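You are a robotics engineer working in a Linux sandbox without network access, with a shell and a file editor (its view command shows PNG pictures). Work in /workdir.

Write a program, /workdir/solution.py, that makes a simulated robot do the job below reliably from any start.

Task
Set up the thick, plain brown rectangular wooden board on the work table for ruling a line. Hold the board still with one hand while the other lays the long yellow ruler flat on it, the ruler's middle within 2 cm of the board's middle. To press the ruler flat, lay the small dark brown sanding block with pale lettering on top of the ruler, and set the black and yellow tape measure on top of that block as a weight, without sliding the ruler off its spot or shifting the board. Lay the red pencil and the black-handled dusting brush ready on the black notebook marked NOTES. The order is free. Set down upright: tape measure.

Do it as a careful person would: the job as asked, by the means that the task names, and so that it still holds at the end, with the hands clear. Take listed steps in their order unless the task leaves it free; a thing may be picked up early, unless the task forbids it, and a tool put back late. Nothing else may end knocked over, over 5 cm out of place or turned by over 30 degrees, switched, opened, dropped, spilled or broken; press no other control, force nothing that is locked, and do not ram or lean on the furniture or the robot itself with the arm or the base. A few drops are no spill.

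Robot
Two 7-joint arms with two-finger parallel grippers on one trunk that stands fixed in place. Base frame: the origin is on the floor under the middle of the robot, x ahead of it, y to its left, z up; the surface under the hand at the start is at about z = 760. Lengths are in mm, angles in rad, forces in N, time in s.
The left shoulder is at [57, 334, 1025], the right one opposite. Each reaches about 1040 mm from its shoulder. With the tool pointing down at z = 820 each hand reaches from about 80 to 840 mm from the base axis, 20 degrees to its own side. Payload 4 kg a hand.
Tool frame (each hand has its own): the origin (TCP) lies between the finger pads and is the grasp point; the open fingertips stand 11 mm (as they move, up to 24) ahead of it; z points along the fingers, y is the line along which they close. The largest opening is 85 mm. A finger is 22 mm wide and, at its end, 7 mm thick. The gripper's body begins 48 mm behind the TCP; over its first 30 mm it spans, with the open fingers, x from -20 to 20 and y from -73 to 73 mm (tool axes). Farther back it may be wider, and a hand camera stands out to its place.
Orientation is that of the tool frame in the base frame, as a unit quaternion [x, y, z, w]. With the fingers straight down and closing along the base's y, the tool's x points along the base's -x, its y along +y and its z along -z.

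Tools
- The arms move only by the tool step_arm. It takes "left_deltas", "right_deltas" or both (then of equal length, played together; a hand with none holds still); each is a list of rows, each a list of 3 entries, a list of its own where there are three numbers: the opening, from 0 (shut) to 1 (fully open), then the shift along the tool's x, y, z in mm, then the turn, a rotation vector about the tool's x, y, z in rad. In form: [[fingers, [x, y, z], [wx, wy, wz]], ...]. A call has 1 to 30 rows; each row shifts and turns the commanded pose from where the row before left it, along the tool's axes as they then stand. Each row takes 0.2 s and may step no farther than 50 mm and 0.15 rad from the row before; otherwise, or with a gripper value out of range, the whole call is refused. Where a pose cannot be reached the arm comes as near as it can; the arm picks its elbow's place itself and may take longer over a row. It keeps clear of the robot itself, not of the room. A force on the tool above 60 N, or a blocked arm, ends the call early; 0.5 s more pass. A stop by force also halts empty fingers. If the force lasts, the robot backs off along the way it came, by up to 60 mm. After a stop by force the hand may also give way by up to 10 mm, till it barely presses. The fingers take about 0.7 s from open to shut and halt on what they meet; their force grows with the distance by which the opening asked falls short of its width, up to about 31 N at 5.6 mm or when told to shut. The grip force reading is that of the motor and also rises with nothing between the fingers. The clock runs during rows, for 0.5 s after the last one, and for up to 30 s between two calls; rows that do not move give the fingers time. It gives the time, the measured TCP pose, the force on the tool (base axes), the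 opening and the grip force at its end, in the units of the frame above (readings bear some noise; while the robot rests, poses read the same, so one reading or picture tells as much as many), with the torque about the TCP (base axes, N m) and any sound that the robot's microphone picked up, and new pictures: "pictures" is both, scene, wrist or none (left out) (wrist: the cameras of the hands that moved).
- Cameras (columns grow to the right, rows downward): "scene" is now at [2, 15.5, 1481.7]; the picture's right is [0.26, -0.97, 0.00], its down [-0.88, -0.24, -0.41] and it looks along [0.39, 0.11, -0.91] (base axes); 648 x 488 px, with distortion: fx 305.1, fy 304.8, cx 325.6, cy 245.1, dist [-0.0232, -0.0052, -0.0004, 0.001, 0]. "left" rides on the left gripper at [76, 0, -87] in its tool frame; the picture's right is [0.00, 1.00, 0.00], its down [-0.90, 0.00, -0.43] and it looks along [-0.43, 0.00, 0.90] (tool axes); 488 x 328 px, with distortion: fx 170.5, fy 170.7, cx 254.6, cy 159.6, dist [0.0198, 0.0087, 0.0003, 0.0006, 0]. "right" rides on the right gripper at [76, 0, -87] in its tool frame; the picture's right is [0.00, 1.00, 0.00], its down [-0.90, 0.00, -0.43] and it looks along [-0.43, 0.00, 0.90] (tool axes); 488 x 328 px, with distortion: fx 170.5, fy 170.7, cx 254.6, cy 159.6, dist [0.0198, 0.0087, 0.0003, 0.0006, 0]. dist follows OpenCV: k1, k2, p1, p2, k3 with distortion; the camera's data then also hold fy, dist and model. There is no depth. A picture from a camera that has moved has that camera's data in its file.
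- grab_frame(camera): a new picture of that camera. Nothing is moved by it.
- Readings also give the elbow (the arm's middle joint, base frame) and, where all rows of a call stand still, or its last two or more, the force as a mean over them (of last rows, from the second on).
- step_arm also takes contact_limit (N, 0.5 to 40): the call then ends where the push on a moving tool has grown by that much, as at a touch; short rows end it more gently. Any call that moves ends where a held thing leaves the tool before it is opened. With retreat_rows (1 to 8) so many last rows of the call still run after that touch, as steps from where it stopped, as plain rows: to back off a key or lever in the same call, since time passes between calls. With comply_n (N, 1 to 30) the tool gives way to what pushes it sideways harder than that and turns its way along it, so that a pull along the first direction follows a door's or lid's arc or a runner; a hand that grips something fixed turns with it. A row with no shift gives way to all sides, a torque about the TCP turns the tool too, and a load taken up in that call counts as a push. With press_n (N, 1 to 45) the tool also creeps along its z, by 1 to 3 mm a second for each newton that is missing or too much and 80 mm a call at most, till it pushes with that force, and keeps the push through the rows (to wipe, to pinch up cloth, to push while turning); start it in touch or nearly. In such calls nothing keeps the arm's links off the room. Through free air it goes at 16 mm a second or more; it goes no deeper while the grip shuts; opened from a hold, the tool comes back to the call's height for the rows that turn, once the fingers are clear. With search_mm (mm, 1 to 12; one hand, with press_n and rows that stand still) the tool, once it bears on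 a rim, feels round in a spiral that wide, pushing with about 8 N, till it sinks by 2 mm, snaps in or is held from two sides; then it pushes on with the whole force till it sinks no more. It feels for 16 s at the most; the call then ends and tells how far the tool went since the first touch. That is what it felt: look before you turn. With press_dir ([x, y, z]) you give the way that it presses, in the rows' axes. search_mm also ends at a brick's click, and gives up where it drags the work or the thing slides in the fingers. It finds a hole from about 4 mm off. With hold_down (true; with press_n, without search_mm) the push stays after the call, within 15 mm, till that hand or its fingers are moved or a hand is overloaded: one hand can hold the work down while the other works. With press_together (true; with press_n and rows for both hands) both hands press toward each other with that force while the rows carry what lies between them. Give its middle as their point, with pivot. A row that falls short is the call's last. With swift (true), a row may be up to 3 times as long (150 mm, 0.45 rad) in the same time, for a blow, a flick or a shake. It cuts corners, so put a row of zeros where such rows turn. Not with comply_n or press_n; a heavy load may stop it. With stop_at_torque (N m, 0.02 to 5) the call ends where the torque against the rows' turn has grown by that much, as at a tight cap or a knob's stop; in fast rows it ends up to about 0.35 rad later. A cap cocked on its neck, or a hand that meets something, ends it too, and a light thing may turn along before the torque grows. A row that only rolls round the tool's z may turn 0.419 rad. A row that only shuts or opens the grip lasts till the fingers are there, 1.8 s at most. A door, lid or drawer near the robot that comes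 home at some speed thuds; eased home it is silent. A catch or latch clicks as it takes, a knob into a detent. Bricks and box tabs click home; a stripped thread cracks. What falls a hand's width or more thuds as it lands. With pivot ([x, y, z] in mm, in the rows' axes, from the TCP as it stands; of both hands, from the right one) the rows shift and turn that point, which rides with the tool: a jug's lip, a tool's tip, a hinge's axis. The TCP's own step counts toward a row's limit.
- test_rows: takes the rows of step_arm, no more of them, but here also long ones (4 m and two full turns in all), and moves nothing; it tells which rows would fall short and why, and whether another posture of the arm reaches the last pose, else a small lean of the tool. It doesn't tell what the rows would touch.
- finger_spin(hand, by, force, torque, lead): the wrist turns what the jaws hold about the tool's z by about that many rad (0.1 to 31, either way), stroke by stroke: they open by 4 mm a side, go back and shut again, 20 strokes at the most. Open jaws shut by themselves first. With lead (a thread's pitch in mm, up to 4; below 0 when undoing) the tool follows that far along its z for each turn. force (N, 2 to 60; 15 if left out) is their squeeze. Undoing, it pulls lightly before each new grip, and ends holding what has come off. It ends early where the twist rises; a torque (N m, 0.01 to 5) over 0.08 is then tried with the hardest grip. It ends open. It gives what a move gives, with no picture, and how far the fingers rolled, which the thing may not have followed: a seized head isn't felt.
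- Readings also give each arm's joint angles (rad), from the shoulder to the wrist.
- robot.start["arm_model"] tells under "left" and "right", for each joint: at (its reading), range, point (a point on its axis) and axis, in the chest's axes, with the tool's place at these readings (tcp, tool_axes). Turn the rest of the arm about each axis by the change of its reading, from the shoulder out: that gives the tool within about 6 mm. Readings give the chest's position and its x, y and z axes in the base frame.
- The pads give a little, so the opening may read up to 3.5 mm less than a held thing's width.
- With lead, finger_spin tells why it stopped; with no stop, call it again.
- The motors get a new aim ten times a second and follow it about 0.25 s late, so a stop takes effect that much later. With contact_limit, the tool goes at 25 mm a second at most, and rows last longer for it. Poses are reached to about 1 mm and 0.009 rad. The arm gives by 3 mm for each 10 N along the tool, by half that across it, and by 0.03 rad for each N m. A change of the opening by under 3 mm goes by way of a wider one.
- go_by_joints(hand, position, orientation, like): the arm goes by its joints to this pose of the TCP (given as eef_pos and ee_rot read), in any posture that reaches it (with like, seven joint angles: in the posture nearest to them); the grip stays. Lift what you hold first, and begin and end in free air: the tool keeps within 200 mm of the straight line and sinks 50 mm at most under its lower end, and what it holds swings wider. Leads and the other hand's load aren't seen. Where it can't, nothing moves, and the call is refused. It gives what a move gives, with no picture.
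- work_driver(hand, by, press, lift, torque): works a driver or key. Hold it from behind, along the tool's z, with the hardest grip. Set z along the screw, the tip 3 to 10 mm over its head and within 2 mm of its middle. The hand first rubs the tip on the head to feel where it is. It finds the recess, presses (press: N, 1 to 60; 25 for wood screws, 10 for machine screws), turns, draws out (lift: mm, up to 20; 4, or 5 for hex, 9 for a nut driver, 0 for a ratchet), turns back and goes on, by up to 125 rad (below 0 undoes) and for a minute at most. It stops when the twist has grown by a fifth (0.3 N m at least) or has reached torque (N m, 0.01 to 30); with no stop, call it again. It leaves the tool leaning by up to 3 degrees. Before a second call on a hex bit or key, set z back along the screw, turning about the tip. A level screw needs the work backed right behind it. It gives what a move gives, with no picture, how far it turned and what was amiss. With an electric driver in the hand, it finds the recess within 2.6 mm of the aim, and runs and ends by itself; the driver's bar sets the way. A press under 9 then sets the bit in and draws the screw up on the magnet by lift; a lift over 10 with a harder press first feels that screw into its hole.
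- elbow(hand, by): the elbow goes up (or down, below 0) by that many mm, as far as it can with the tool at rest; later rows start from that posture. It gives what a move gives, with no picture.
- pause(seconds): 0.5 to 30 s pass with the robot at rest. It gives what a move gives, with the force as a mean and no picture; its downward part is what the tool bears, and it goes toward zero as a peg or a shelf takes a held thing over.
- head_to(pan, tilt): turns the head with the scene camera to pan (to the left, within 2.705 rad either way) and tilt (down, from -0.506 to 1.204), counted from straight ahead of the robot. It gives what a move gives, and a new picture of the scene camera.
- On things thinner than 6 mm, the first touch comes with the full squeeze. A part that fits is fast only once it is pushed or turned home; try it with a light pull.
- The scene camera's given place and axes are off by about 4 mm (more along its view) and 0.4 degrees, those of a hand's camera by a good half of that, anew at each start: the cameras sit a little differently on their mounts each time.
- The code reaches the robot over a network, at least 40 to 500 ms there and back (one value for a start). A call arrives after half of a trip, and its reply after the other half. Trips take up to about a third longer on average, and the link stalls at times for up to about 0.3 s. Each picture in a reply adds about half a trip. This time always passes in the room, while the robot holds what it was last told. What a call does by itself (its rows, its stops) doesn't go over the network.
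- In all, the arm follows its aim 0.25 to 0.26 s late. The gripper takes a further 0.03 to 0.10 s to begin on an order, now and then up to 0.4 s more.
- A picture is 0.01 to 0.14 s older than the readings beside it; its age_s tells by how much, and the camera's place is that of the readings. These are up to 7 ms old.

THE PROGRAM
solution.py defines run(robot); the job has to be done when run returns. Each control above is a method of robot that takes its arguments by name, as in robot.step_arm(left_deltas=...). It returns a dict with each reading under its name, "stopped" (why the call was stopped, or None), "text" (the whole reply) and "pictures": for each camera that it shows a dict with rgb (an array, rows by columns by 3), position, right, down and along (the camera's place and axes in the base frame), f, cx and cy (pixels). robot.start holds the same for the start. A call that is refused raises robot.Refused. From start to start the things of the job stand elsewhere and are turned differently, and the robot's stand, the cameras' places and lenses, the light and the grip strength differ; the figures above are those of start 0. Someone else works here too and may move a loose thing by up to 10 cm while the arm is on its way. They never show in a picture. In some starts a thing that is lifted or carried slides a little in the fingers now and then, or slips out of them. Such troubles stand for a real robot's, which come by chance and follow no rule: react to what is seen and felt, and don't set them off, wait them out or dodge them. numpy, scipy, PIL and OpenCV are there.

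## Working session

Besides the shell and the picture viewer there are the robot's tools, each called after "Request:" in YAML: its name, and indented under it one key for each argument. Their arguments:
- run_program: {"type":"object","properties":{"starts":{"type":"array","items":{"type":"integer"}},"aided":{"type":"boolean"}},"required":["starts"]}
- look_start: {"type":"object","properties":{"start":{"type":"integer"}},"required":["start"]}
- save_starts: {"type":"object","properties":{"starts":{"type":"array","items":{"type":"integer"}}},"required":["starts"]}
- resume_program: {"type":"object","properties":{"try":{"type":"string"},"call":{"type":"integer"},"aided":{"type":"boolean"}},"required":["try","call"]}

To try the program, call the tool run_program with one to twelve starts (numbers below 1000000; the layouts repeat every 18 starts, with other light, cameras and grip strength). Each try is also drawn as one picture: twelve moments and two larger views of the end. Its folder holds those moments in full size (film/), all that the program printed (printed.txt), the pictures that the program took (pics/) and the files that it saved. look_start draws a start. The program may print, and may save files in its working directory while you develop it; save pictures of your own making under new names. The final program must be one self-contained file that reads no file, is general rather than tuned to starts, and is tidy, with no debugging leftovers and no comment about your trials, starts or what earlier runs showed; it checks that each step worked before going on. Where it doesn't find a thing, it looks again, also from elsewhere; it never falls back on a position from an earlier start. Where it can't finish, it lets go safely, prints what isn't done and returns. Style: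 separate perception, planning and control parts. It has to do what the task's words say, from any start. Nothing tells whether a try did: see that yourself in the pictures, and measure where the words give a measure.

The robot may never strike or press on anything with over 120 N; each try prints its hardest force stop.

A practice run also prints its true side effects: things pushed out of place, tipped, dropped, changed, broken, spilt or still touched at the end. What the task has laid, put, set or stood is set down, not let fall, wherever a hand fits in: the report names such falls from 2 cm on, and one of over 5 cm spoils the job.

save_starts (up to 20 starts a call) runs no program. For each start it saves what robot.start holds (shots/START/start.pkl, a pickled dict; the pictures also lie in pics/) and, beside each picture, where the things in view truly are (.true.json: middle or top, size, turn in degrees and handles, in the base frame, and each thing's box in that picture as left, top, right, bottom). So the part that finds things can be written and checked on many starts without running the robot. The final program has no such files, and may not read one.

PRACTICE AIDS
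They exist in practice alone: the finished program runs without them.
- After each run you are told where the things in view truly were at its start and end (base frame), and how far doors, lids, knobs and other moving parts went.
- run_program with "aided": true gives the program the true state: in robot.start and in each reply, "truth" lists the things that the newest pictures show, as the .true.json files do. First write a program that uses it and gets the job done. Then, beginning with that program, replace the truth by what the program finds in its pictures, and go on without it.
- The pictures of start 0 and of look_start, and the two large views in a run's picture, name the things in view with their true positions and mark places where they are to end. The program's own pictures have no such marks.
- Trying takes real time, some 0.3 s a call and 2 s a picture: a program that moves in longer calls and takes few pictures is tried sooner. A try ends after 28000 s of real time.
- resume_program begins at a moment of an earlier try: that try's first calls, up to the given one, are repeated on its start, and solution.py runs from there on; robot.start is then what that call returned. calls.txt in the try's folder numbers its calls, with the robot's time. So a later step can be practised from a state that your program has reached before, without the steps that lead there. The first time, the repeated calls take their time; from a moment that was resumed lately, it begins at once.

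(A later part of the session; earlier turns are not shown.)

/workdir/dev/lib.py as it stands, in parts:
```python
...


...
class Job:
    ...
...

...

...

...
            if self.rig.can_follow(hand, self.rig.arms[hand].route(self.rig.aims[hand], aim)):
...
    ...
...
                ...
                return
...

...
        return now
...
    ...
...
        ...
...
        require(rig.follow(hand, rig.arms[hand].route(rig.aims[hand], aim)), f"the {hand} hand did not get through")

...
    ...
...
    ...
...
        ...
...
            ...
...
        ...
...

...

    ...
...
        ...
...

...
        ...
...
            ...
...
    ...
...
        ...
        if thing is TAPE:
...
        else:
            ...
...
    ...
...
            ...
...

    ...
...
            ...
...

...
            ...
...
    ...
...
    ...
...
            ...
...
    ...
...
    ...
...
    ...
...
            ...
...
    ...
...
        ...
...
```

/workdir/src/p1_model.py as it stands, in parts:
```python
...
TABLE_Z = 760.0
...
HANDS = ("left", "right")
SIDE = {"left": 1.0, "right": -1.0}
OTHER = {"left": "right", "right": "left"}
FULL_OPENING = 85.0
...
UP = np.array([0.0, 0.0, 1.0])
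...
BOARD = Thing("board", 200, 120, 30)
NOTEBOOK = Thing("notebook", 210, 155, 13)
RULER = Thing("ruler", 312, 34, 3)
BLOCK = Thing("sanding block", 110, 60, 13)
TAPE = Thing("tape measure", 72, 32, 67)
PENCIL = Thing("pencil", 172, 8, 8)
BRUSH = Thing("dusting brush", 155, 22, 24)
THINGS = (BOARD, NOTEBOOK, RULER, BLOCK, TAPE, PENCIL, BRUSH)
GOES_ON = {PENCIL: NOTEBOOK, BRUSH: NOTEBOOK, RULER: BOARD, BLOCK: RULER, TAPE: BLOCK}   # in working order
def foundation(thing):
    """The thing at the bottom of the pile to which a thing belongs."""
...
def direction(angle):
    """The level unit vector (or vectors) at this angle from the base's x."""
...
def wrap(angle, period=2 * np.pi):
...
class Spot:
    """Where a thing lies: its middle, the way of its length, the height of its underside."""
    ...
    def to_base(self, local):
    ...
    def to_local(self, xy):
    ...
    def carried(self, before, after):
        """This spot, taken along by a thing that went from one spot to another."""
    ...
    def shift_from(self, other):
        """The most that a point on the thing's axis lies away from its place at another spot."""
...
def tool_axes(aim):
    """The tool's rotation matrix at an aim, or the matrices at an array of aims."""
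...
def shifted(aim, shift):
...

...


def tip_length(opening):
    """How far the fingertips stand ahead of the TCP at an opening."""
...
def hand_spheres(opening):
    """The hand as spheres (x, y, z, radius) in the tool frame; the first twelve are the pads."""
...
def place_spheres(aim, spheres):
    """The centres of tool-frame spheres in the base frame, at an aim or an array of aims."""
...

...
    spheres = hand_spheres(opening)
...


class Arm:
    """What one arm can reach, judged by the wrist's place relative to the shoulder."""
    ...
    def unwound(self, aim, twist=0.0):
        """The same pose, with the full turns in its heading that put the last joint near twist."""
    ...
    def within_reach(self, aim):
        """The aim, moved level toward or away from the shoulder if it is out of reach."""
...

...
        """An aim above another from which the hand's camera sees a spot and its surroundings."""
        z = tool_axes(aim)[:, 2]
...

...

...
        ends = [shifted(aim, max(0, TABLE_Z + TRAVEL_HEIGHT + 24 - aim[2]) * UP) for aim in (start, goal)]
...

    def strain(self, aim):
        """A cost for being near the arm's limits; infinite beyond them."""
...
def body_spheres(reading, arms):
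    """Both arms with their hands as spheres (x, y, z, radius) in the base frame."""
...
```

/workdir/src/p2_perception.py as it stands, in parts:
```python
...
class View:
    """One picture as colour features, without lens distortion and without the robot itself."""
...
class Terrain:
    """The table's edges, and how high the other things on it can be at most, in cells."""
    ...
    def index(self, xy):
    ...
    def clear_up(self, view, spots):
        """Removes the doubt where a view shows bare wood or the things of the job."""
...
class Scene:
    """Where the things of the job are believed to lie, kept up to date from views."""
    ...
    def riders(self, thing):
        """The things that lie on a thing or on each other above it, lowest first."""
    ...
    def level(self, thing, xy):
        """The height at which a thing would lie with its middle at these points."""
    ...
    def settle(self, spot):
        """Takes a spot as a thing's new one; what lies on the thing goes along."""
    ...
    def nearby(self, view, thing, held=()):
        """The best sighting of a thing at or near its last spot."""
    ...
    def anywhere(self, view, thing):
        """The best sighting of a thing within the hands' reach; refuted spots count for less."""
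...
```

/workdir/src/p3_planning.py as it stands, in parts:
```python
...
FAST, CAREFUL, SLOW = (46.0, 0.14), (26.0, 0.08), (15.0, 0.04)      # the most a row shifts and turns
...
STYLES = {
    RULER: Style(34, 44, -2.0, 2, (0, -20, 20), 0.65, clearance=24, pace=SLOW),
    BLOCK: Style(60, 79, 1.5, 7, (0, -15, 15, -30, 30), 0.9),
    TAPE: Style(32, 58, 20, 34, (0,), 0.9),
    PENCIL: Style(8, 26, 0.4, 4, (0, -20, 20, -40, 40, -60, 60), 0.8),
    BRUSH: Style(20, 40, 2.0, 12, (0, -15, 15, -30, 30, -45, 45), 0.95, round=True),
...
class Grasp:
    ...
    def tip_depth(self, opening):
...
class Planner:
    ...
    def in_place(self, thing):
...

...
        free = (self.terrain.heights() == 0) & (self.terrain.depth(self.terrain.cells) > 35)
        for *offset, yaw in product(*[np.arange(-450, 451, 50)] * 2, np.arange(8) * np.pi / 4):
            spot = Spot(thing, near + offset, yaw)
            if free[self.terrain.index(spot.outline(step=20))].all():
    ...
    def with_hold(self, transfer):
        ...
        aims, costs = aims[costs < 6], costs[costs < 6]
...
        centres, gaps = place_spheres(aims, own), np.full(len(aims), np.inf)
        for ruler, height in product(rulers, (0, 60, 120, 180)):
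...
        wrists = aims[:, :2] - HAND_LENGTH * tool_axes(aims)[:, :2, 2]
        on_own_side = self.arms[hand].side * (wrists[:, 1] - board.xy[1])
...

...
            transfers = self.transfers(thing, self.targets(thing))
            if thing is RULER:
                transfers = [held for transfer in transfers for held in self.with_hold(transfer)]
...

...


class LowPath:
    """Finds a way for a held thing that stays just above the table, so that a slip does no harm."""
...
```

View /workdir/view/a.png

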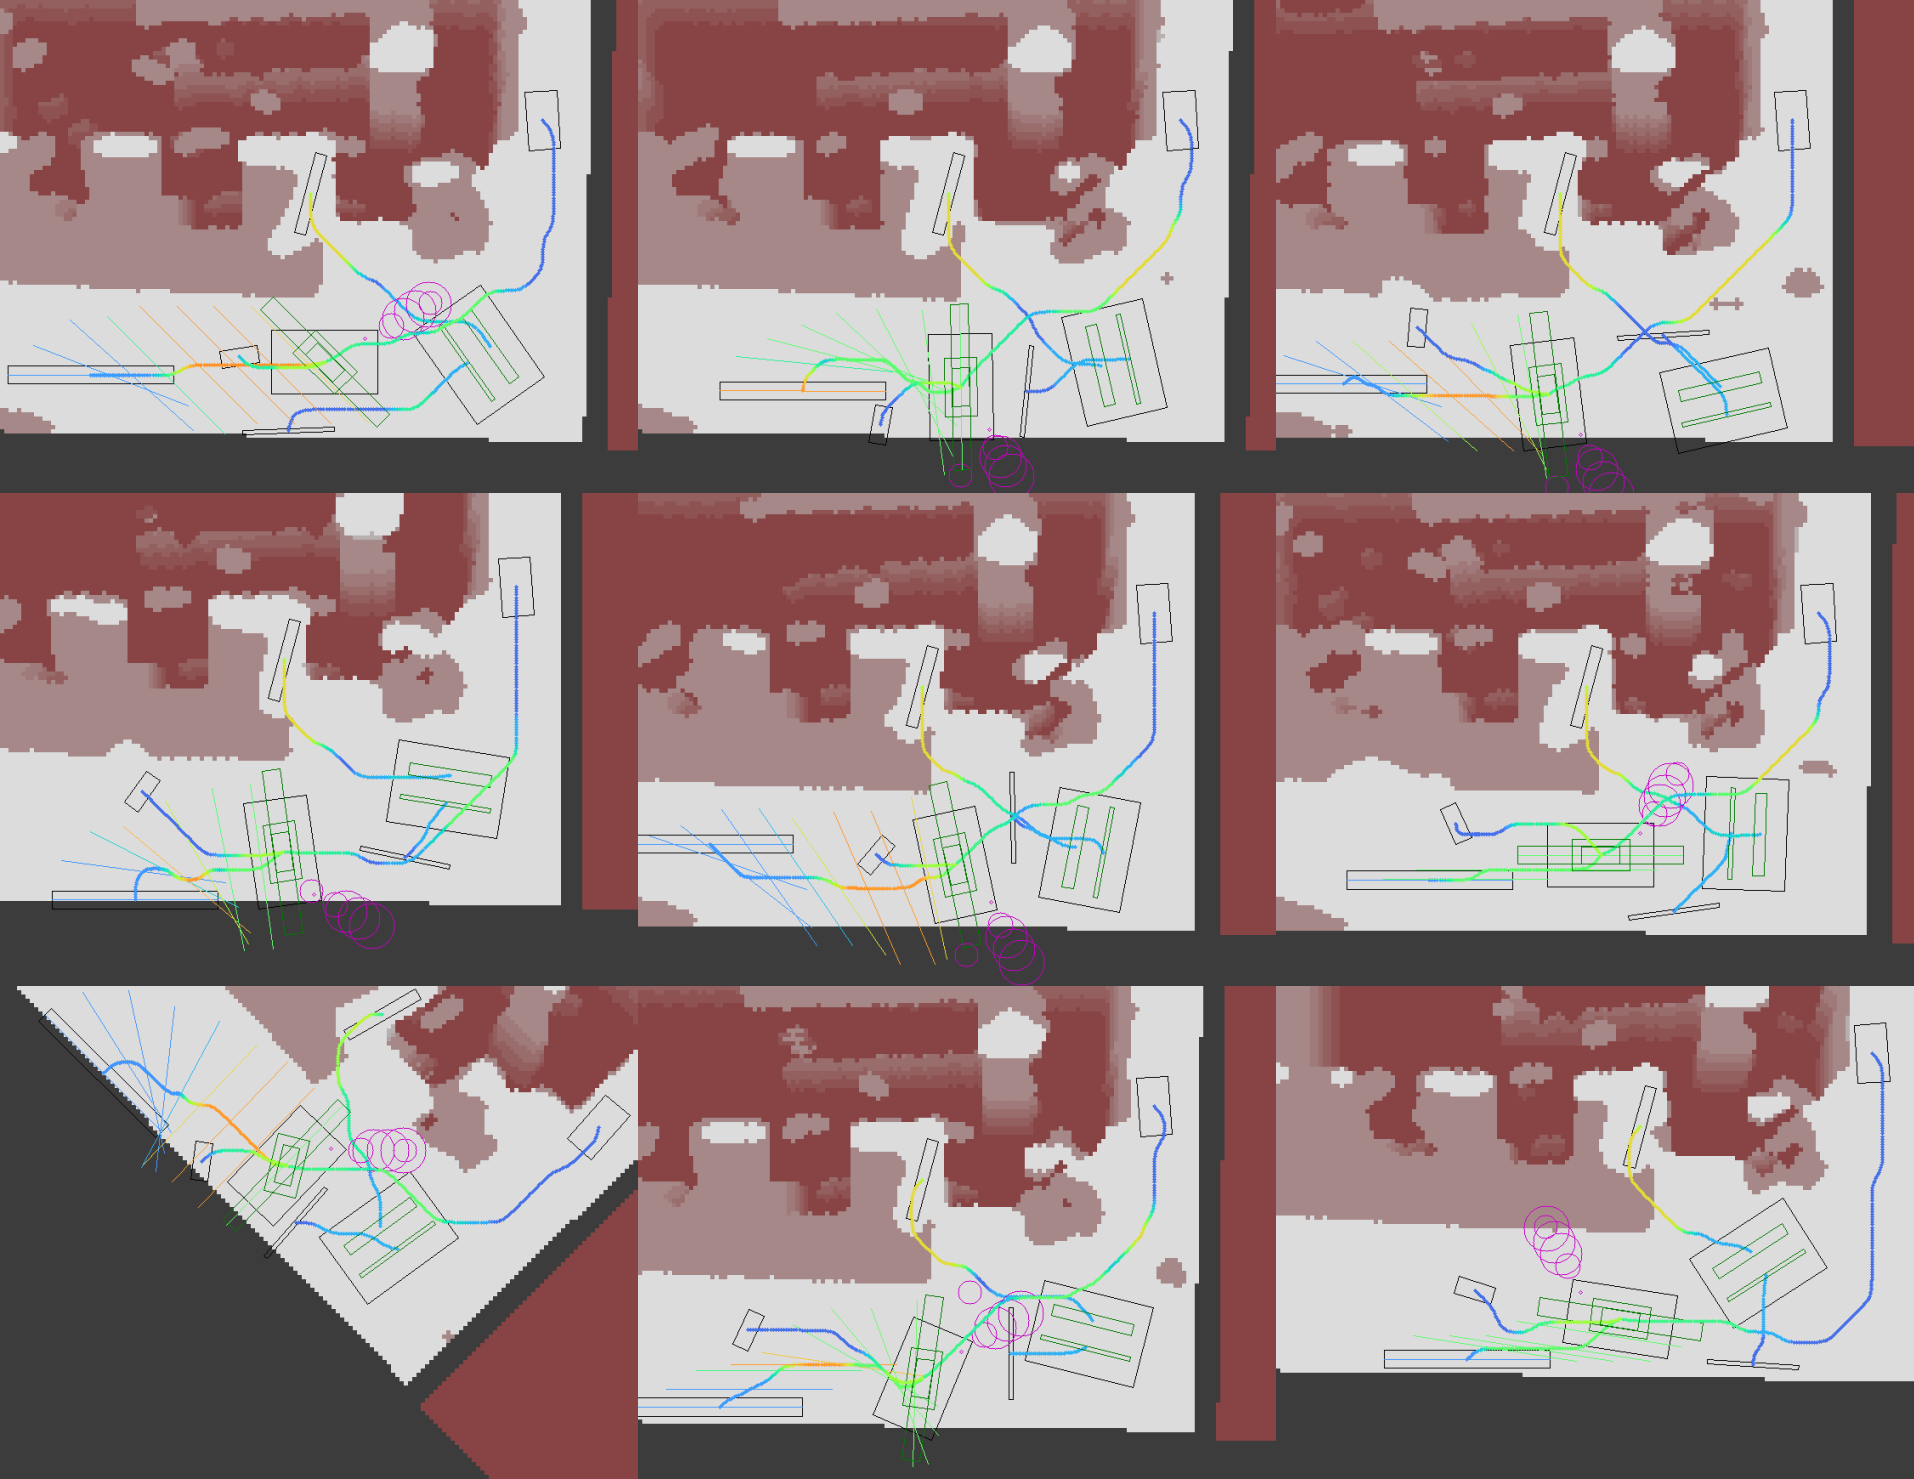

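```bash
cd /workdir && cat > src/p4_control.py <<'E'


# ======================================================================================
# Control: moving the hands, feeling for contact, taking pictures
# ======================================================================================

MOST_ROWS = 30


class Rig:
    """The robot's controls, with the latest readings and what each hand was last told."""

    def __init__(self, robot):
        self.robot, self.reading = robot, robot.start
        self.arms = {hand: Arm(hand, robot.start) for hand in HANDS}
        self.aims = {hand: self.measured(hand) for hand in HANDS}
        self.openings = {hand: FULL_OPENING for hand in HANDS}

    def call(self, control, **arguments):
        reply = getattr(self.robot, control)(**arguments)
        self.reading = {**self.reading, **reply}
        return reply

    def joints(self, hand):
        return np.array(self.reading[f"{hand}_joint angles"])

    def measured(self, hand):
        axes = Rotation.from_quat(self.reading[f"{hand}_ee_rot"]).as_matrix()
        heading, roll, tilt = Rotation.from_matrix(axes * [-1, 1, -1]).as_euler("ZXY")
        return self.arms[hand].unwound([*self.reading[f"{hand}_eef_pos"], heading, -tilt, roll], self.joints(hand)[6])

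    def is_at(self, hand, aim):
        measured = self.measured(hand)
        turn = Rotation.from_matrix(tool_axes(measured).T @ tool_axes(aim)).magnitude()
        return np.linalg.norm(measured[:3] - aim[:3]) < 6 and turn < 0.04

    def width(self, hand):
        return self.reading[f"{hand}_width"]

    def rows(self, hand, aims):
        """The rows that take the commanded pose through these aims."""
        aims = np.array([self.aims[hand], *aims])
        axes = tool_axes(aims)
        grip = float(np.clip(self.openings[hand] / FULL_OPENING, 0, 1))
        return [[grip, (axes[i].T @ (aims[i + 1, :3] - aims[i, :3])).tolist(),
                 Rotation.from_matrix(axes[i].T @ axes[i + 1]).as_rotvec().tolist()]
                for i in range(len(aims) - 1)]

    def steps(self, hand, waypoints, pace):
        """Aims along the waypoints, one for each row, that start and end gently."""
        points = np.array([self.aims[hand], *waypoints])
        legs = np.diff(points, axis=0)
        lengths = np.maximum(np.linalg.norm(legs[:, :3], axis=1) / pace[0], np.abs(legs[:, 3:]).sum(1) / pace[1])
        marks = np.append(0, np.cumsum(lengths + 1e-9))
        speeds = np.ones(int(np.ceil(marks[-1])) + (marks[-1] > 1))
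        speeds[[0, -1]] = 0.5 if len(speeds) > 1 else 1
        at = np.cumsum(speeds) / speeds.sum() * marks[-1]
        return list(np.column_stack([np.interp(at, marks, column) for column in points.T]))

    def can_follow(self, hand, waypoints):
        """Whether the arm gets through these waypoints from where it is."""
        aims = self.steps(hand, waypoints, FAST)
        aims = aims[::-1][::len(aims) // MOST_ROWS + 1][::-1]
        try:
            reply = self.robot.test_rows(**{f"{hand}_deltas": self.rows(hand, aims)})
        except self.robot.Refused:
            return False
        return f"{hand} hand would fall short" not in reply

    def step(self, hand, aims, **options):
        """One call with a row for each aim. Tells whether it ran to its end."""
        reply = self.call("step_arm", **{f"{hand}_deltas": self.rows(hand, aims)}, **options)
        self.aims[hand] = np.array(aims[-1])
        return not reply["stopped"]

    def play(self, hand, aims, **options):
        """Plays one row for each aim. Tells whether the hand got to the last one, at once or on settling."""
        for part in np.array_split(aims, -(-len(aims) // MOST_ROWS)):
            arrived = self.step(hand, part, **options) and (
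                self.is_at(hand, part[-1]) or self.step(hand, part[-1:]) and self.is_at(hand, part[-1]))
            if not arrived:
                self.aims[hand] = self.measured(hand)
                return False
        return True

    def follow(self, hand, waypoints, pace=FAST, **options):
        return self.play(hand, self.steps(hand, waypoints, pace), **options)

    def change_posture(self, hand, aim, joints):
        """Goes to an aim high in free air by the joints, in the posture nearest to the given one."""
        self.call("go_by_joints", hand=hand, position=aim[:3].tolist(), like=list(joints),
                  orientation=Rotation.from_matrix(tool_axes(aim)).as_quat().tolist())
        self.aims[hand] = self.measured(hand)

    def trimmed(self, hand, aim):
        """The aim to command so that the hand, as it now deviates, gets to this one."""
        most = np.array([6, 6, 6, 0.03, 0.03, 0.03])
        return aim + np.clip(self.aims[hand] - self.measured(hand), -most, most)

    def feel_down(self, hand, aim, margin, depth):
        """Goes to a margin above an aim, and creeps down to a depth below it, until the hand touches.

        Gives how far above the aim it stopped, or None if it met nothing."""
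        near = shifted(aim, margin * UP)
        if self.follow(hand, [near], (5.0, 0.03), contact_limit=5):
            near = self.trimmed(hand, near)
            if self.play(hand, [shifted(near, -down * UP) for down in np.arange(margin + depth)], contact_limit=3):
                return None
        return self.measured(hand)[2] - aim[2]

    def set_fingers(self, hand, opening):
        self.openings[hand] = opening
        self.step(hand, [self.aims[hand]])
        return self.width(hand)

    def press_down(self, hand, force):
        """Presses straight down, and keeps pressing until the hand is moved."""
        down = tool_axes(self.aims[hand]).T @ -UP
        self.step(hand, [self.aims[hand]] * 8, press_n=force, press_dir=down.tolist(), hold_down=True)
        self.aims[hand] = self.measured(hand)

    def bearing(self, hand):
        """The force with which a hand presses down."""
        return self.call("pause", seconds=0.5)[f"{hand}_mean force"][2]

    def turn_head(self, pan, tilt):
        self.call("head_to", pan=pan, tilt=tilt)

    def view(self, camera):
        picture = self.call("grab_frame", camera=camera)["pictures"][camera]
        return View(picture, body_spheres(self.reading, self.arms))
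E
cat > src/p5_job.py <<'E'


# ======================================================================================
# The job: look, take, carry, set down, check, and try again after a setback
# ======================================================================================

HEAD_POSES = ((0.15, 0.95), (-0.4, 1.0), (0.7, 1.0), (0.1, 1.2))    # pan and tilt
GOOD_FIT, POOR_FIT = 0.76, 0.62     # of a sighting: what is believed at first, and at last
HOLDING_FORCE = 10.0
MOST_TRIES = 14                     # for each thing


class Setback(Exception):
    """A step did not work out; the job goes on from what is found afterwards."""


def require(condition, complaint):
    if not condition:
        raise Setback(complaint)


class Job:
    def __init__(self, robot):
        self.robot, self.rig, self.scene = robot, Rig(robot), Scene()
        self.terrain = self.planner = None
        self.grasp = None           # of the thing that is in a hand
        self.holder = None          # the hand that presses on the board
        self.doubted = []           # things whose spots need a close look
        self.postures = {}          # each arm's joint angles at rest
        self.tries = dict.fromkeys(THINGS, 0)

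    # Looking

    def view(self, camera):
        view = self.rig.view(camera)
        self.terrain.clear_up(view, self.scene.spots.values())
        return view

    def convincing(self, sighting):
        """Whether to believe a sighting; the bar sinks each time that the thing was not found."""
        misses = sum(spot.thing is sighting.spot.thing for spot in self.scene.refuted)
        return sighting.seen > 0.45 and sighting.fit > max(GOOD_FIT - 0.035 * misses, POOR_FIT)

    def update(self, view, *things):
        """Updates the spots of the things that a view shows well, and gives those things."""
        held = [self.grasp.spot(self.rig.measured(self.grasp.hand))] if self.grasp else []
        found = []
        for thing in things:
            sighting = self.scene.nearby(view, thing, held)
            if self.convincing(sighting):
                self.scene.settle(sighting.spot)
                found.append(thing)
        return found

    def survey(self):
        """Finds all things with the head's camera, from another side if some are not in view."""
        self.rest(*HANDS)
        best, views = {}, []
        for pose in HEAD_POSES:
            self.rig.turn_head(*pose)
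            views.append(self.rig.view("scene"))
            for thing in THINGS:
                if thing not in best or best[thing].score < POOR_FIT:
                    sightings = [self.scene.anywhere(views[-1], thing), best.get(thing)]
                    best[thing] = max(filter(None, sightings), key=lambda sighting: sighting.score)
                    self.scene.spots[thing] = best[thing].spot
            if min(sighting.score for sighting in best.values()) >= POOR_FIT:
                break
        self.terrain = Terrain(views[0], self.scene.spots.values())
        self.planner = Planner(self.rig.arms, self.scene, self.terrain)

    def inspect(self, thing):
        """Looks from close by at a thing and what lies on it. Tells whether it is there."""
        spot = self.scene.spots[thing]
        for hand, aim in self.planner.viewpoints(spot, self.rig.aims):
            if self.rig.can_follow(hand, self.planner.route(hand, self.rig.aims[hand], aim)):
                self.rest(OTHER[hand])
                self.travel(hand, aim)
                return thing in self.update(self.view(hand), thing, *self.scene.riders(thing))
        return False

    def find(self, thing):
        """Finds a thing whose spot is in doubt: where it was, or else wherever the head sees it."""
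        for pose in (None, *HEAD_POSES):
            if pose:
                self.scene.refuted.append(self.scene.spots[thing])
                self.rest(*HANDS)
                self.rig.turn_head(*pose)
                self.scene.spots[thing] = self.scene.anywhere(self.view("scene"), thing).spot
            if self.inspect(thing):
                self.doubted.remove(thing)
                return
        raise Setback(f"the {thing.name} is not to be found")

    def confirm(self, camera, spot, tolerance):
        """Requires a close look to show a thing near a spot, and gives where it is."""
        if spot.thing not in self.update(self.view(camera), spot.thing):
            self.doubted.append(spot.thing)
            raise Setback(f"the {spot.thing.name} is not where it was")
        now = self.scene.spots[spot.thing]
        require(now.shift_from(spot) < tolerance, f"the {spot.thing.name} has moved")
        return now

    def review(self):
        """Checks the finished work with the head's camera, and doubts what looks otherwise."""
        self.rest(*HANDS)
        self.rig.turn_head(*HEAD_POSES[0])
        view = self.view("scene")
        for thing, spot in self.scene.spots.items():
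            sighting = self.scene.nearby(view, thing)
            if sighting.fit < POOR_FIT or sighting.spot.shift_from(spot) > 25:
                self.doubted.append(thing)

    # Moving an empty hand

    def travel(self, hand, aim):
        rig = self.rig
        rig.openings[hand] = FULL_OPENING
        require(rig.follow(hand, self.planner.route(hand, rig.aims[hand], aim)), f"the {hand} hand did not get through")

    def rest(self, *hands):
        """Takes hands to their rest, and untwists an arm that has come into an odd posture."""
        rig = self.rig
        for hand in hands:
            aim = rig.arms[hand].rest_aim()
            if not rig.is_at(hand, aim):
                rig.openings[hand] = FULL_OPENING
                rig.follow(hand, rig.arms[hand].route(rig.aims[hand], aim))
                usual = self.postures.setdefault(hand, rig.joints(hand))
                if rig.aims[hand][2] > aim[2] - 60 and np.abs(rig.joints(hand) - usual).max() > 1.5:
                    rig.change_posture(hand, aim, usual)

    def withdraw(self, hand):
        """Lifts a hand straight off whatever it is at."""
        rig = self.rig
        way = [shifted(rig.aims[hand], height * UP) for height in (10, 55)]
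        if rig.aims[hand][2] < TABLE_Z + TRAVEL_HEIGHT:
            rig.follow(hand, [way[0], rig.arms[hand].within_reach(way[1])], CAREFUL)

    # Holding the board

    def hold_board(self, aim):
        """Presses on the board with the closed fingertips of the hand that the aim is for."""
        rig, hand, planned = self.rig, self.holder, self.scene.spots[BOARD]
        self.travel(hand, rig.arms[hand].overlook(aim, planned))
        board = self.confirm(hand, planned, 30)
        aim = rig.arms[hand].unwound(carried_aim(aim, planned, board))
        rig.openings[hand] = 0
        require(rig.follow(hand, [rig.arms[hand].within_reach(shifted(aim, 35 * UP))]), "the board is out of reach")
        touch = rig.feel_down(hand, aim, 6, 8)
        if touch is None or abs(touch) > 5:
            self.doubted.append(BOARD)
            raise Setback("the fingers did not meet the board")
        rig.press_down(hand, HOLDING_FORCE)
        self.require_hold()
        self.update(self.view(hand), BOARD)
        require(self.scene.spots[BOARD].shift_from(board) < 12, "the board has moved")

    def require_hold(self):
        require(self.rig.bearing(self.holder) > HOLDING_FORCE / 2, "the board is not held")

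    def release_board(self):
        if self.holder:
            self.withdraw(self.holder)
            self.holder = None

    # Taking a thing elsewhere

    def choose(self, thing):
        """The best transfer for a thing that the arms can follow: to its place, or else aside."""
        wanted = thing in GOES_ON and (GOES_ON[thing] not in GOES_ON or self.planner.in_place(GOES_ON[thing]))
        for transfer in self.planner.plans(thing, wanted):
            hand, aims = transfer.grasp.hand, self.rig.aims
            arm = self.rig.arms[hand]
            pick, place = (arm.unwound(transfer.grasp.aim(spot)) for spot in (self.scene.spots[thing], transfer.target))
            ways = {hand: arm.route(aims[hand], pick) + arm.route(pick, place)}
            if transfer.hold is not None:
                ways[OTHER[hand]] = self.rig.arms[OTHER[hand]].route(aims[OTHER[hand]], transfer.hold)
            if all(self.rig.can_follow(*way) for way in ways.items()):
                return transfer
        self.doubted.append(thing)
        raise Setback(f"there is no way to move the {thing.name}")

    def approach(self, grasp):
        """Brings the opened fingers just over a thing, looking twice on the way. Gives the grasp's aim."""
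        rig, hand, thing = self.rig, grasp.hand, grasp.thing
        arm, style, spot = rig.arms[hand], STYLES[thing], self.scene.spots[thing]
        self.travel(hand, arm.overlook(grasp.aim(spot), spot))
        spot = self.confirm(hand, spot, 30)
        rig.openings[hand] = style.opening
        low = arm.within_reach(shifted(arm.unwound(grasp.aim(spot)), (thing.height - style.tips + 28) * UP))
        require(rig.follow(hand, [low]), f"the {thing.name} is out of reach")
        closer = self.scene.nearby(self.view(hand), thing).spot
        if thing is RULER:          # its ends are out of view from here
            closer = replace(closer, xy=spot.to_base([0, spot.to_local(closer.xy)[1]]))
        if closer.shift_from(spot) > 12:
            self.doubted.append(thing)
            raise Setback(f"the {thing.name} has moved")
        self.scene.settle(closer)
        return arm.unwound(grasp.aim(self.scene.spots[thing]))

    def take(self, grasp):
        """Grips a thing, after feeling with the fingertips for the ground beside it."""
        rig, hand, thing, style = self.rig, grasp.hand, grasp.thing, STYLES[grasp.thing]
        aim = self.approach(grasp)
        self.planner.failed.append(grasp)
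        self.doubted.append(thing)
        if thing is TAPE:
            require(rig.follow(hand, [aim], (5.0, 0.03), contact_limit=4), f"the fingers met the {thing.name}")
        else:
            above = style.tips + grasp.tip_depth(style.width) - grasp.tip_depth(style.opening)
            touch = rig.feel_down(hand, shifted(aim, -above * UP), 5, 5)
            require(touch is None or touch < max(5, thing.height - 4), f"the fingers met the {thing.name}")
            rig.play(hand, [shifted(rig.aims[hand], (above + (4 if touch is None else 0)) * UP)])
        width = rig.set_fingers(hand, 0)
        if not style.width - 5 < width < style.width + 4:
            rig.set_fingers(hand, style.opening)
            raise Setback(f"the fingers did not close on the {thing.name}")
        self.planner.failed.pop()
        self.grasp = grasp

    def require_grip(self):
        """Notes where the held thing is, and opens the hand if it has slipped out."""
        grasp, style = self.grasp, STYLES[self.grasp.thing]
        spot = grasp.spot(self.rig.measured(grasp.hand))
        self.scene.spots[grasp.thing] = replace(spot, base=float(self.scene.level(grasp.thing, spot.xy)))
        if self.rig.width(grasp.hand) < style.width - 5:
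            self.grasp = None
            self.rig.set_fingers(grasp.hand, style.opening)
            raise Setback(f"the {grasp.thing.name} slipped out of the fingers")

    def carry(self, target):
        rig, hand = self.rig, self.grasp.hand
        holder = hand_at(rig.aims[self.holder], 0) if self.holder else None
        way = LowPath(self.planner, self.grasp, rig.aims[hand], target, holder).waypoints()
        arrived = rig.follow(hand, way, STYLES[self.grasp.thing].pace)
        self.require_grip()
        require(arrived, f"the {hand} hand did not get through")

    def deliver(self, target, base):
        """Carries the held thing to a target, following the thing under the target if that has moved."""
        for _ in range(4):
            self.carry(target)
            if not base:
                return target
            self.update(self.view(self.grasp.hand), base.thing)
            before, base = base, self.scene.spots[base.thing]
            target = target.carried(before, base)
            if base.shift_from(before) < 12:
                return target
            require(not self.holder, "the board has moved")
            options = self.planner.place_options(self.grasp, target, self.planner.targets(target.thing))
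            require(options, f"the {base.thing.name} is out of reach")
            target = options[0][1]
        raise Setback(f"the {base.thing.name} keeps moving")

    def set_down(self, target):
        """Lowers the held thing until it bears on what is under it, and lets go."""
        rig, grasp, style = self.rig, self.grasp, STYLES[self.grasp.thing]
        aim = shifted(rig.arms[grasp.hand].unwound(grasp.aim(target)), max(0, -style.tips) * UP)
        touch = rig.feel_down(grasp.hand, aim, 12, 8)
        self.require_grip()
        if touch is None:
            self.doubted += [foundation(grasp.thing), GOES_ON[grasp.thing]]
            raise Setback(f"nothing bears the {grasp.thing.name}")
        self.let_go()
        self.scene.spots[grasp.thing] = target

    def let_go(self):
        hand, style = self.grasp.hand, STYLES[self.grasp.thing]
        self.grasp = None
        self.rig.set_fingers(hand, min(style.opening, style.width + 16))
        self.withdraw(hand)

    def bring(self, thing):
        """Takes a thing to its place (or aside), and looks at how it and its pile lie afterwards."""
        transfer = self.choose(thing)
        hand, target = transfer.grasp.hand, transfer.target
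        base = self.scene.spots[foundation(thing)] if target.base > TABLE_Z else None
        if transfer.hold is None:
            self.rest(OTHER[hand])
        else:
            self.rest(hand)
            self.holder = OTHER[hand]
            self.hold_board(transfer.hold)
        self.take(transfer.grasp)
        if base:
            target, base = target.carried(base, self.scene.spots[base.thing]), self.scene.spots[base.thing]
        target = self.deliver(target, base)
        if self.holder:
            self.require_hold()
        self.set_down(target)
        self.travel(hand, self.rig.arms[hand].overlook(transfer.grasp.aim(target), base or target))
        pile = [base.thing, *self.scene.riders(base.thing)] if base else [thing]
        if thing in self.update(self.view(hand), *pile):
            self.doubted.remove(thing)
        self.clear_hands()

    # Recovering

    def put_aside(self):
        """Sets the held thing down on the bare table, or failing that right where it is."""
        grasp, rig = self.grasp, self.rig
        try:
            here = grasp.spot(rig.measured(grasp.hand))
            options = self.planner.place_options(grasp, here, self.planner.parking(grasp.thing, here.xy))
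            require(options, f"there is no room for the {grasp.thing.name}")
            self.set_down(self.deliver(options[0][1], None))
        except (Setback, self.robot.Refused):
            if self.grasp:
                depth = rig.measured(grasp.hand)[2] - TABLE_Z
                rig.follow(grasp.hand, [shifted(rig.aims[grasp.hand], -depth * UP)], (3.0, 0.03), contact_limit=3)
                self.let_go()

    def clear_hands(self):
        """Leaves both hands empty and off the work."""
        if self.grasp:
            self.put_aside()
        for hand in HANDS:
            if hand != self.holder:
                self.withdraw(hand)
        self.release_board()

    # The whole

    def next_step(self):
        """The next thing that needs attention and what to do with it, or None."""
        for thing in self.doubted:
            if self.tries[thing] < MOST_TRIES:
                return thing, self.find
        for thing, below in GOES_ON.items():
            ready = below not in GOES_ON or self.planner.in_place(below)
            if ready and not self.planner.in_place(thing):
                top = [thing, *self.scene.riders(thing)][-1]
                if self.tries[top] < MOST_TRIES and not {top, below} & set(self.doubted):
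                    return top, self.bring
        return None

    def work(self):
        """Takes step after step until nothing is left that can be done."""
        while step := self.next_step():
            thing, action = step
            try:
                self.tries[thing] += action == self.bring
                action(thing)
            except (Setback, self.robot.Refused) as setback:
                print(f"Setback: {setback}.")
                self.tries[thing] += 3 * (action == self.find)
                self.clear_hands()
            self.doubted = list(dict.fromkeys(self.doubted))

    def run(self):
        self.survey()
        for _ in range(3):
            self.work()
            self.review()
            if not self.doubted:
                break
        self.work()
        self.rest(*HANDS)
        undone = [thing for thing in GOES_ON if thing in self.doubted or not self.planner.in_place(thing)]
        for thing in undone:
            print(f"Not done: the {thing.name} is not seen to lie on the {GOES_ON[thing].name}.")
        if not undone:
            print("Done.")


def run(robot):
    Job(robot).run()
E
python3 - <<'E'
p='/workdir/src/p3_planning.py'; s=open(p).read()
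i=s.index("    def plans(self, thing):"); j=s.index("class LowPath:")
s=s[:i]+'''    def plans(self, thing, to_its_place):
        """The ways to bring a thing to its place, cheapest first, and after them those to put it aside."""
        if to_its_place:
            transfers = self.transfers(thing, self.targets(thing))
            if thing is RULER:
                transfers = [held for transfer in transfers for held in self.with_hold(transfer)]
            yield from sorted(transfers, key=lambda transfer: transfer.cost)
        yield from self.transfers(thing, self.parking(thing, self.spots[foundation(thing)].xy))

    def viewpoints(self, spot, present):
        """The (hand, aim) from which a hand's camera sees a spot, easiest first from the present aims."""
        options = []
        for (hand, arm), turn, tilt in product(self.arms.items(), np.arange(4) * np.pi / 2, (0, -0.3, -0.6)):
            aim = arm.unwound([*spot.xy, spot.base + 24, spot.yaw + turn, tilt, 0])
            overlook = arm.overlook(aim, spot)
            astray = np.linalg.norm(np.cross(overlook[:3] - aim[:3], tool_axes(aim)[:, 2]))
            way = np.linalg.norm((overlook - present[hand])[:4] * [1, 1, 1, 150])
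            twist = max(0, abs(arm.twist(overlook)) - 2)
            options.append((astray / 60 + abs(tilt) + way / 800 + 5 * twist, hand, overlook))
        return [option[1:] for option in sorted(options, key=lambda option: option[0])[:6]]


'''+s[j:]
s=s.replace('''    def parking(self, thing):
        """Spots on the bare table where a thing is out of the way, best near where it belongs."""
        home, targets = self.spots[foundation(thing)], []
''','''    def parking(self, thing, near):
        """Spots on the bare table where a thing is out of the way, with their costs."""
        targets = []
''').replace("Spot(thing, home.xy + offset, yaw)","Spot(thing, near + offset, yaw)")
s=s.replace("TRAVEL_HEIGHT = 150.0           # above the table; clears the tallest things on it\n","")
s=s.replace('''        own, laying = hand_spheres(0)[8:], hand_spheres(STYLES[RULER].opening)[8:]
''','''        own = hand_spheres(0)[8:]
''').replace('''            others = np.column_stack([place_spheres(shifted(grasp.aim(ruler), height * UP), laying), laying[:, 3]])
            gaps = np.minimum(gaps, sphere_gaps(centres, own[:, 3], others))
''','''            laying = hand_at(shifted(grasp.aim(ruler), height * UP), STYLES[RULER].opening)[8:]
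            gaps = np.minimum(gaps, sphere_gaps(centres, own[:, 3], laying))
''')
open(p,'w').write(s)
p='/workdir/src/p1_model.py'; s=open(p).read()
s=s.replace('''HANDS = ("left"''','''TRAVEL_HEIGHT = 150.0           # of empty fingers above the table; clears the tallest things on it
HANDS = ("left"''')
s=s.replace('''def tip_length(opening):''','''def carried_aim(aim, before, after):
    """An aim, taken along by a thing that went from one spot to another."""
    return np.array([*after.to_base(before.to_local(aim[:2])), aim[2], aim[3] + after.yaw - before.yaw, *aim[4:]])


def tip_length(opening):''')
s=s.replace('''class Arm:''','''def hand_at(aim, opening):
    """A hand at an aim as spheres (x, y, z, radius) in the base frame."""
    spheres = hand_spheres(opening)
    return np.column_stack([place_spheres(aim, spheres), spheres[:, 3]])


class Arm:''')
s=s.replace('''    def strain(self, aim):''','''    def overlook(self, aim, spot):
        """An aim above another from which the hand's camera sees a spot and its surroundings."""
        z = tool_axes(aim)[:, 2]
        rise = max(TABLE_Z + TRAVEL_HEIGHT - spot.base, 120, 0.6 * spot.thing.length)
        return self.within_reach(shifted(aim, z * rise / z[2]))

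    def rest_aim(self):
        """Where the hand waits, clear of the work and of the head's view of it."""
        azimuth = self.side * 1.0
        return self.unwound([*(self.shoulder[:2] + 330 * direction(azimuth)), TABLE_Z + 290, azimuth + np.pi, 0, 0])

    def route(self, start, goal):
        """Waypoints for the empty hand: up over all things, across and down, all within reach."""
        goal = self.unwound(goal)
        ends = [shifted(aim, max(0, TABLE_Z + TRAVEL_HEIGHT + 24 - aim[2]) * UP) for aim in (start, goal)]
        return [self.within_reach(aim) for aim in np.linspace(*ends, 9)] + [goal]

    def strain(self, aim):''')
open(p,'w').write(s)
p='/workdir/src/p5_job.py'; s=open(p).read()
s=s.replace("self.planner.route(hand, self.rig.aims[hand], aim)","self.rig.arms[hand].route(self.rig.aims[hand], aim)").replace("self.planner.route(hand, rig.aims[hand], aim)","rig.arms[hand].route(rig.aims[hand], aim)")
open(p,'w').write(s)
E
cat > src/d_tail.py <<'E'


# ---- development logging (not part of the final program) ----
import pickle, time, traceback
np.set_printoptions(suppress=True, linewidth=200, precision=2)
_NAMES={'mahogany blank':BOARD,'notebook':NOTEBOOK,'ruler':RULER,'sanding block':BLOCK,'tape measure':TAPE,'pencil':PENCIL,'dusting brush':BRUSH}
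_LOG=[]; _TXT=[]; _ST={'truth':{},'job':None}
def _say(*a):
    _TXT.append(f"[{_ST['job'].rig.reading['clock']:6.1f} #{_ST.get('n',0)}] "+' '.join(str(x) for x in a))
def _wrapm(cls,name,after=None,before=None):
    old=getattr(cls,name)
    def new(self,*a,**k):
        if before: before(self,*a,**k)
        r=old(self,*a,**k)
        if after: after(self,r,*a,**k)
        return r
    setattr(cls,name,new)
def _truth(thing):
    for t in _ST['job'].rig.reading.get('truth',[]):
        if _NAMES.get(t['name']) is thing:
            return Spot(thing,np.array(t['centre'][:2]),np.radians(t['yaw'])+(np.pi/2 if thing in (BLOCK,NOTEBOOK) else 0),t['foot_top_z'][0]),t['tilt']
def _desc(s):
    t=_truth(s.spot.thing); d=f"{s.spot.thing.name[:6]} {s.spot.xy.round()} {np.degrees(s.spot.yaw):.0f} z{s.spot.base:.0f} sc {s.score:.2f} seen {s.seen:.2f} fit {s.fit:.2f}"
    if t: d+=f" ERR {t[0].to_local(s.spot.xy).round(1)} {np.degrees(wrap(s.spot.yaw-t[0].yaw,np.pi)):.0f} dz {s.spot.base-t[0].base:.0f} tilt {t[1]}"
    return d
def _after_call(self,r,control,**k):
    _ST['n']=_ST.get('n',0)+1
    if r.get('sound'): _say('SOUND',r['sound'])
    if r.get('stopped') and 'contact_limit' not in k: _say('STOP',control,str(r['stopped'])[:150])
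    if control=='step_arm' and 'short' in r['text']: _say('SHORT',r['text'][max(0,r['text'].index('short')-80):][:220].replace('\n',' '))
    if control=='grab_frame':
        j=_ST['job']; _say('pic',len(_LOG),k['camera'])
        _LOG.append(dict(r={**self.reading},camera=k['camera'],spots={t.name:(s.xy,s.yaw,s.base) for t,s in j.scene.spots.items()},held=j.grasp and {**j.grasp.__dict__,'thing':j.grasp.thing.name}))
        for t in self.reading.get('truth',[]):
            if j.grasp and _NAMES.get(t['name']) is j.grasp.thing:
                e=j.grasp.spot(self.measured(j.grasp.hand)); _say('  inhand',e.to_local(t['centre'][:2]).round(1),round(t['centre'][2]-e.base-e.thing.height/2,1),'tilt',t['tilt'])
_wrapm(Rig,'call',_after_call)
_wrapm(Scene,'nearby',lambda s,r,*a:_say('  near',_desc(r)))
_wrapm(Scene,'anywhere',lambda s,r,*a:_say('  any ',_desc(r)))
_wrapm(Rig,'feel_down',lambda s,r,h,aim,*a:_say('touch',h,r if r is None else round(r,1),(s.measured(h)-aim).round(3)[[0,1,3,4,5]]))
_wrapm(Rig,'set_fingers',lambda s,r,h,o:_say('fingers',h,o,'->',r,s.reading[h+'_grasp_force']))
_wrapm(Rig,'bearing',lambda s,r,h:_say('bearing',r))
_wrapm(Rig,'can_follow',lambda s,r,h,w:r or _say('CANNOT',h,np.round(w[-1],2)))
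_wrapm(Rig,'change_posture',before=lambda s,h,a,j:_say('POSTURE',h,s.joints(h)))
_wrapm(Rig,'play',lambda s,r,h,a,**k:r or 'contact_limit' in k or _say('MISSED',h,(s.measured(h)-a[-1]).round(2),s.joints(h)))
_wrapm(Job,'choose',lambda s,r,t:_say('PLAN',t.name,f"{r.cost:.1f}",r.grasp.hand,np.round([r.grasp.turn,r.grasp.tilt,r.grasp.roll,r.grasp.along],2),'to',r.target.xy.round(),round(np.degrees(r.target.yaw)),r.target.base,'hold',None if r.hold is None else r.hold.round(2)))
_wrapm(LowPath,'waypoints',lambda s,r:_say('path',len(r)*5,'top',round(max(w[2] for w in r)-s.lowest+s.style.clearance)))
for _n in ('find','review','put_aside'): _wrapm(Job,_n,before=lambda s,*a,_n=_n:_say(_n.upper(),*[t.name for t in a]))
_print=print
def print(*a): _say('PRINT',*a); _print(*a)
def run(robot):
    job=Job(robot); _ST['job']=job; _ST['n']=0
    try: job.run()
    except Exception: _TXT.append(traceback.format_exc()); raise
    finally:
        open('log.txt','w').write('\n'.join(_TXT)+'\n'); pickle.dump((robot.start,_LOG),open('dev.pkl','wb'))
E
cat > dev/build.sh <<'E'
#!/bin/sh
# build.sh [final]
cd /workdir; cat src/p1_model.py src/p2_perception.py src/p3_planning.py src/p4_control.py src/p5_job.py > dev/lib.py
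if [ "$1" = final ]; then cp dev/lib.py solution.py; else cat dev/lib.py src/d_tail.py > solution.py; fi
python3 -c "import ast;ast.parse(open('solution.py').read())"
E
dev/build.sh; python3 -B -c "import solution"; wc solution.py
```

```text
 1657  9374 83588 solution.py
```

Request:
run_program:
  starts: [0]
  aided: true

```text
start 0: the program ran to its end; ended at 591 s after 338 calls; force stops 0; side effects: ruler was let fall 3 cm into its place; picture: runs/012_start0/film.png
truly, at the start (base frame, mm): ruler middle [226.0, 494.0, 761.0], turned -90.0 degrees; mahogany blank middle [309.0, 138.0, 775.0], turned -85.0 degrees; sanding block middle [785.0, -280.0, 766.0], turned -86.0 degrees; tape measure middle [368.0, 338.0, 793.0], turned -111.0 degrees; pencil middle [403.0, -4.0, 764.0], turned -169.0 degrees; notebook middle [362.0, -157.0, 766.0], turned 61.0 degrees; dusting brush middle [647.0, 157.0, 771.0], turned -15.0 degrees; oil spray button middle [660.0, -150.0, 877.0], slid to -0.0 (shut 0.0, open 5.0); fretboard oil bottle middle [660.0, -150.0, 813.0], turned 175.0 degrees; microfibre cloth middle [591.0, -94.0, 778.0], its own corners [[521.0, -35.0, 793.0], [537.0, -167.0, 763.0], [678.0, -109.0, 777.0], [642.0, -43.0, 786.0]], 43% lying open; parts box lid middle [710.0, -138.0, 783.0], turned -84.0 degrees; small parts box middle [710.0, -138.0, 770.0], turned -84.0 degrees; wax block middle [738.0, -165.0, 770.0], turned -90.0 degrees; wrench case lid middle [620.0, 357.0, 765.0], turned to 180.0 degrees (shut 0.0, open 180.0); long hex key middle [635.0, 333.0, 766.0], turned -67.0 degrees; guitar pick middle [619.0, 363.0, 764.0], turned -85.0 degrees
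truly, at the end (base frame, mm): ruler middle [356.0, 37.0, 791.0], turned -90.0 degrees; mahogany blank middle [309.0, 138.0, 775.0], turned -85.0 degrees; sanding block middle [785.0, -280.0, 766.0], turned -86.0 degrees; tape measure middle [368.0, 338.0, 793.0], turned -111.0 degrees; pencil middle [379.0, -132.0, 777.0], turned 149.0 degrees; notebook middle [362.0, -157.0, 766.0], turned 61.0 degrees; dusting brush middle [351.0, -178.0, 784.0], turned -28.0 degrees
truly, parts that move: oil spray button slides from 0 (shut) to 5 (open) mm: -0 at the start, -0 to -0 on the way, -0 at the end; wrench case lid turns from 0 (shut) to 180 (open) degrees: 180 at the start, 180 to 180 on the way, 180 at the end; file case lid turns from 0 (shut) to 180 (open) degrees: 180 at the start, 180 to 180 on the way, 180 at the end; winder chuck turns from 0 (shut) to 360 (open) degrees: -0 at the start, -0 to -0 on the way, 0 at the end; sanitiser lid turns from 0 (shut) to 100 (open) degrees: -0 at the start, -0 to -0 on the way, -0 at the end; sanitiser start button slides from 0 (shut) to 1 (open) mm: -0 at the start, -0 to -0 on the way, -0 at the end; winder trigger slides from 0 (shut) to 4 (open) mm: -0 at the start, -0 to -0 on the way, -0 at the end
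Setback: the ruler slipped out of the fingers.
Setback: the ruler slipped out of the fingers.
Setback: the right hand did not get through.
Setback: the ruler slipped out of the fingers.
Setback: the ruler slipped out of the fingers.
Setback: the fingers did not close on the ruler.
Setback: the right hand did not get through.
Setback: the ruler slipped out of the fingers.
Setback: the board has moved.
Setback: the board has moved.
Setback: the board has moved.
Setback: the board has moved.
Setback: the board has moved.
Not done: the ruler is not seen to lie on the board.
Not done: the sanding block is not seen to lie on the ruler.
Not done: the tape measure is not seen to lie on the sanding block.
```

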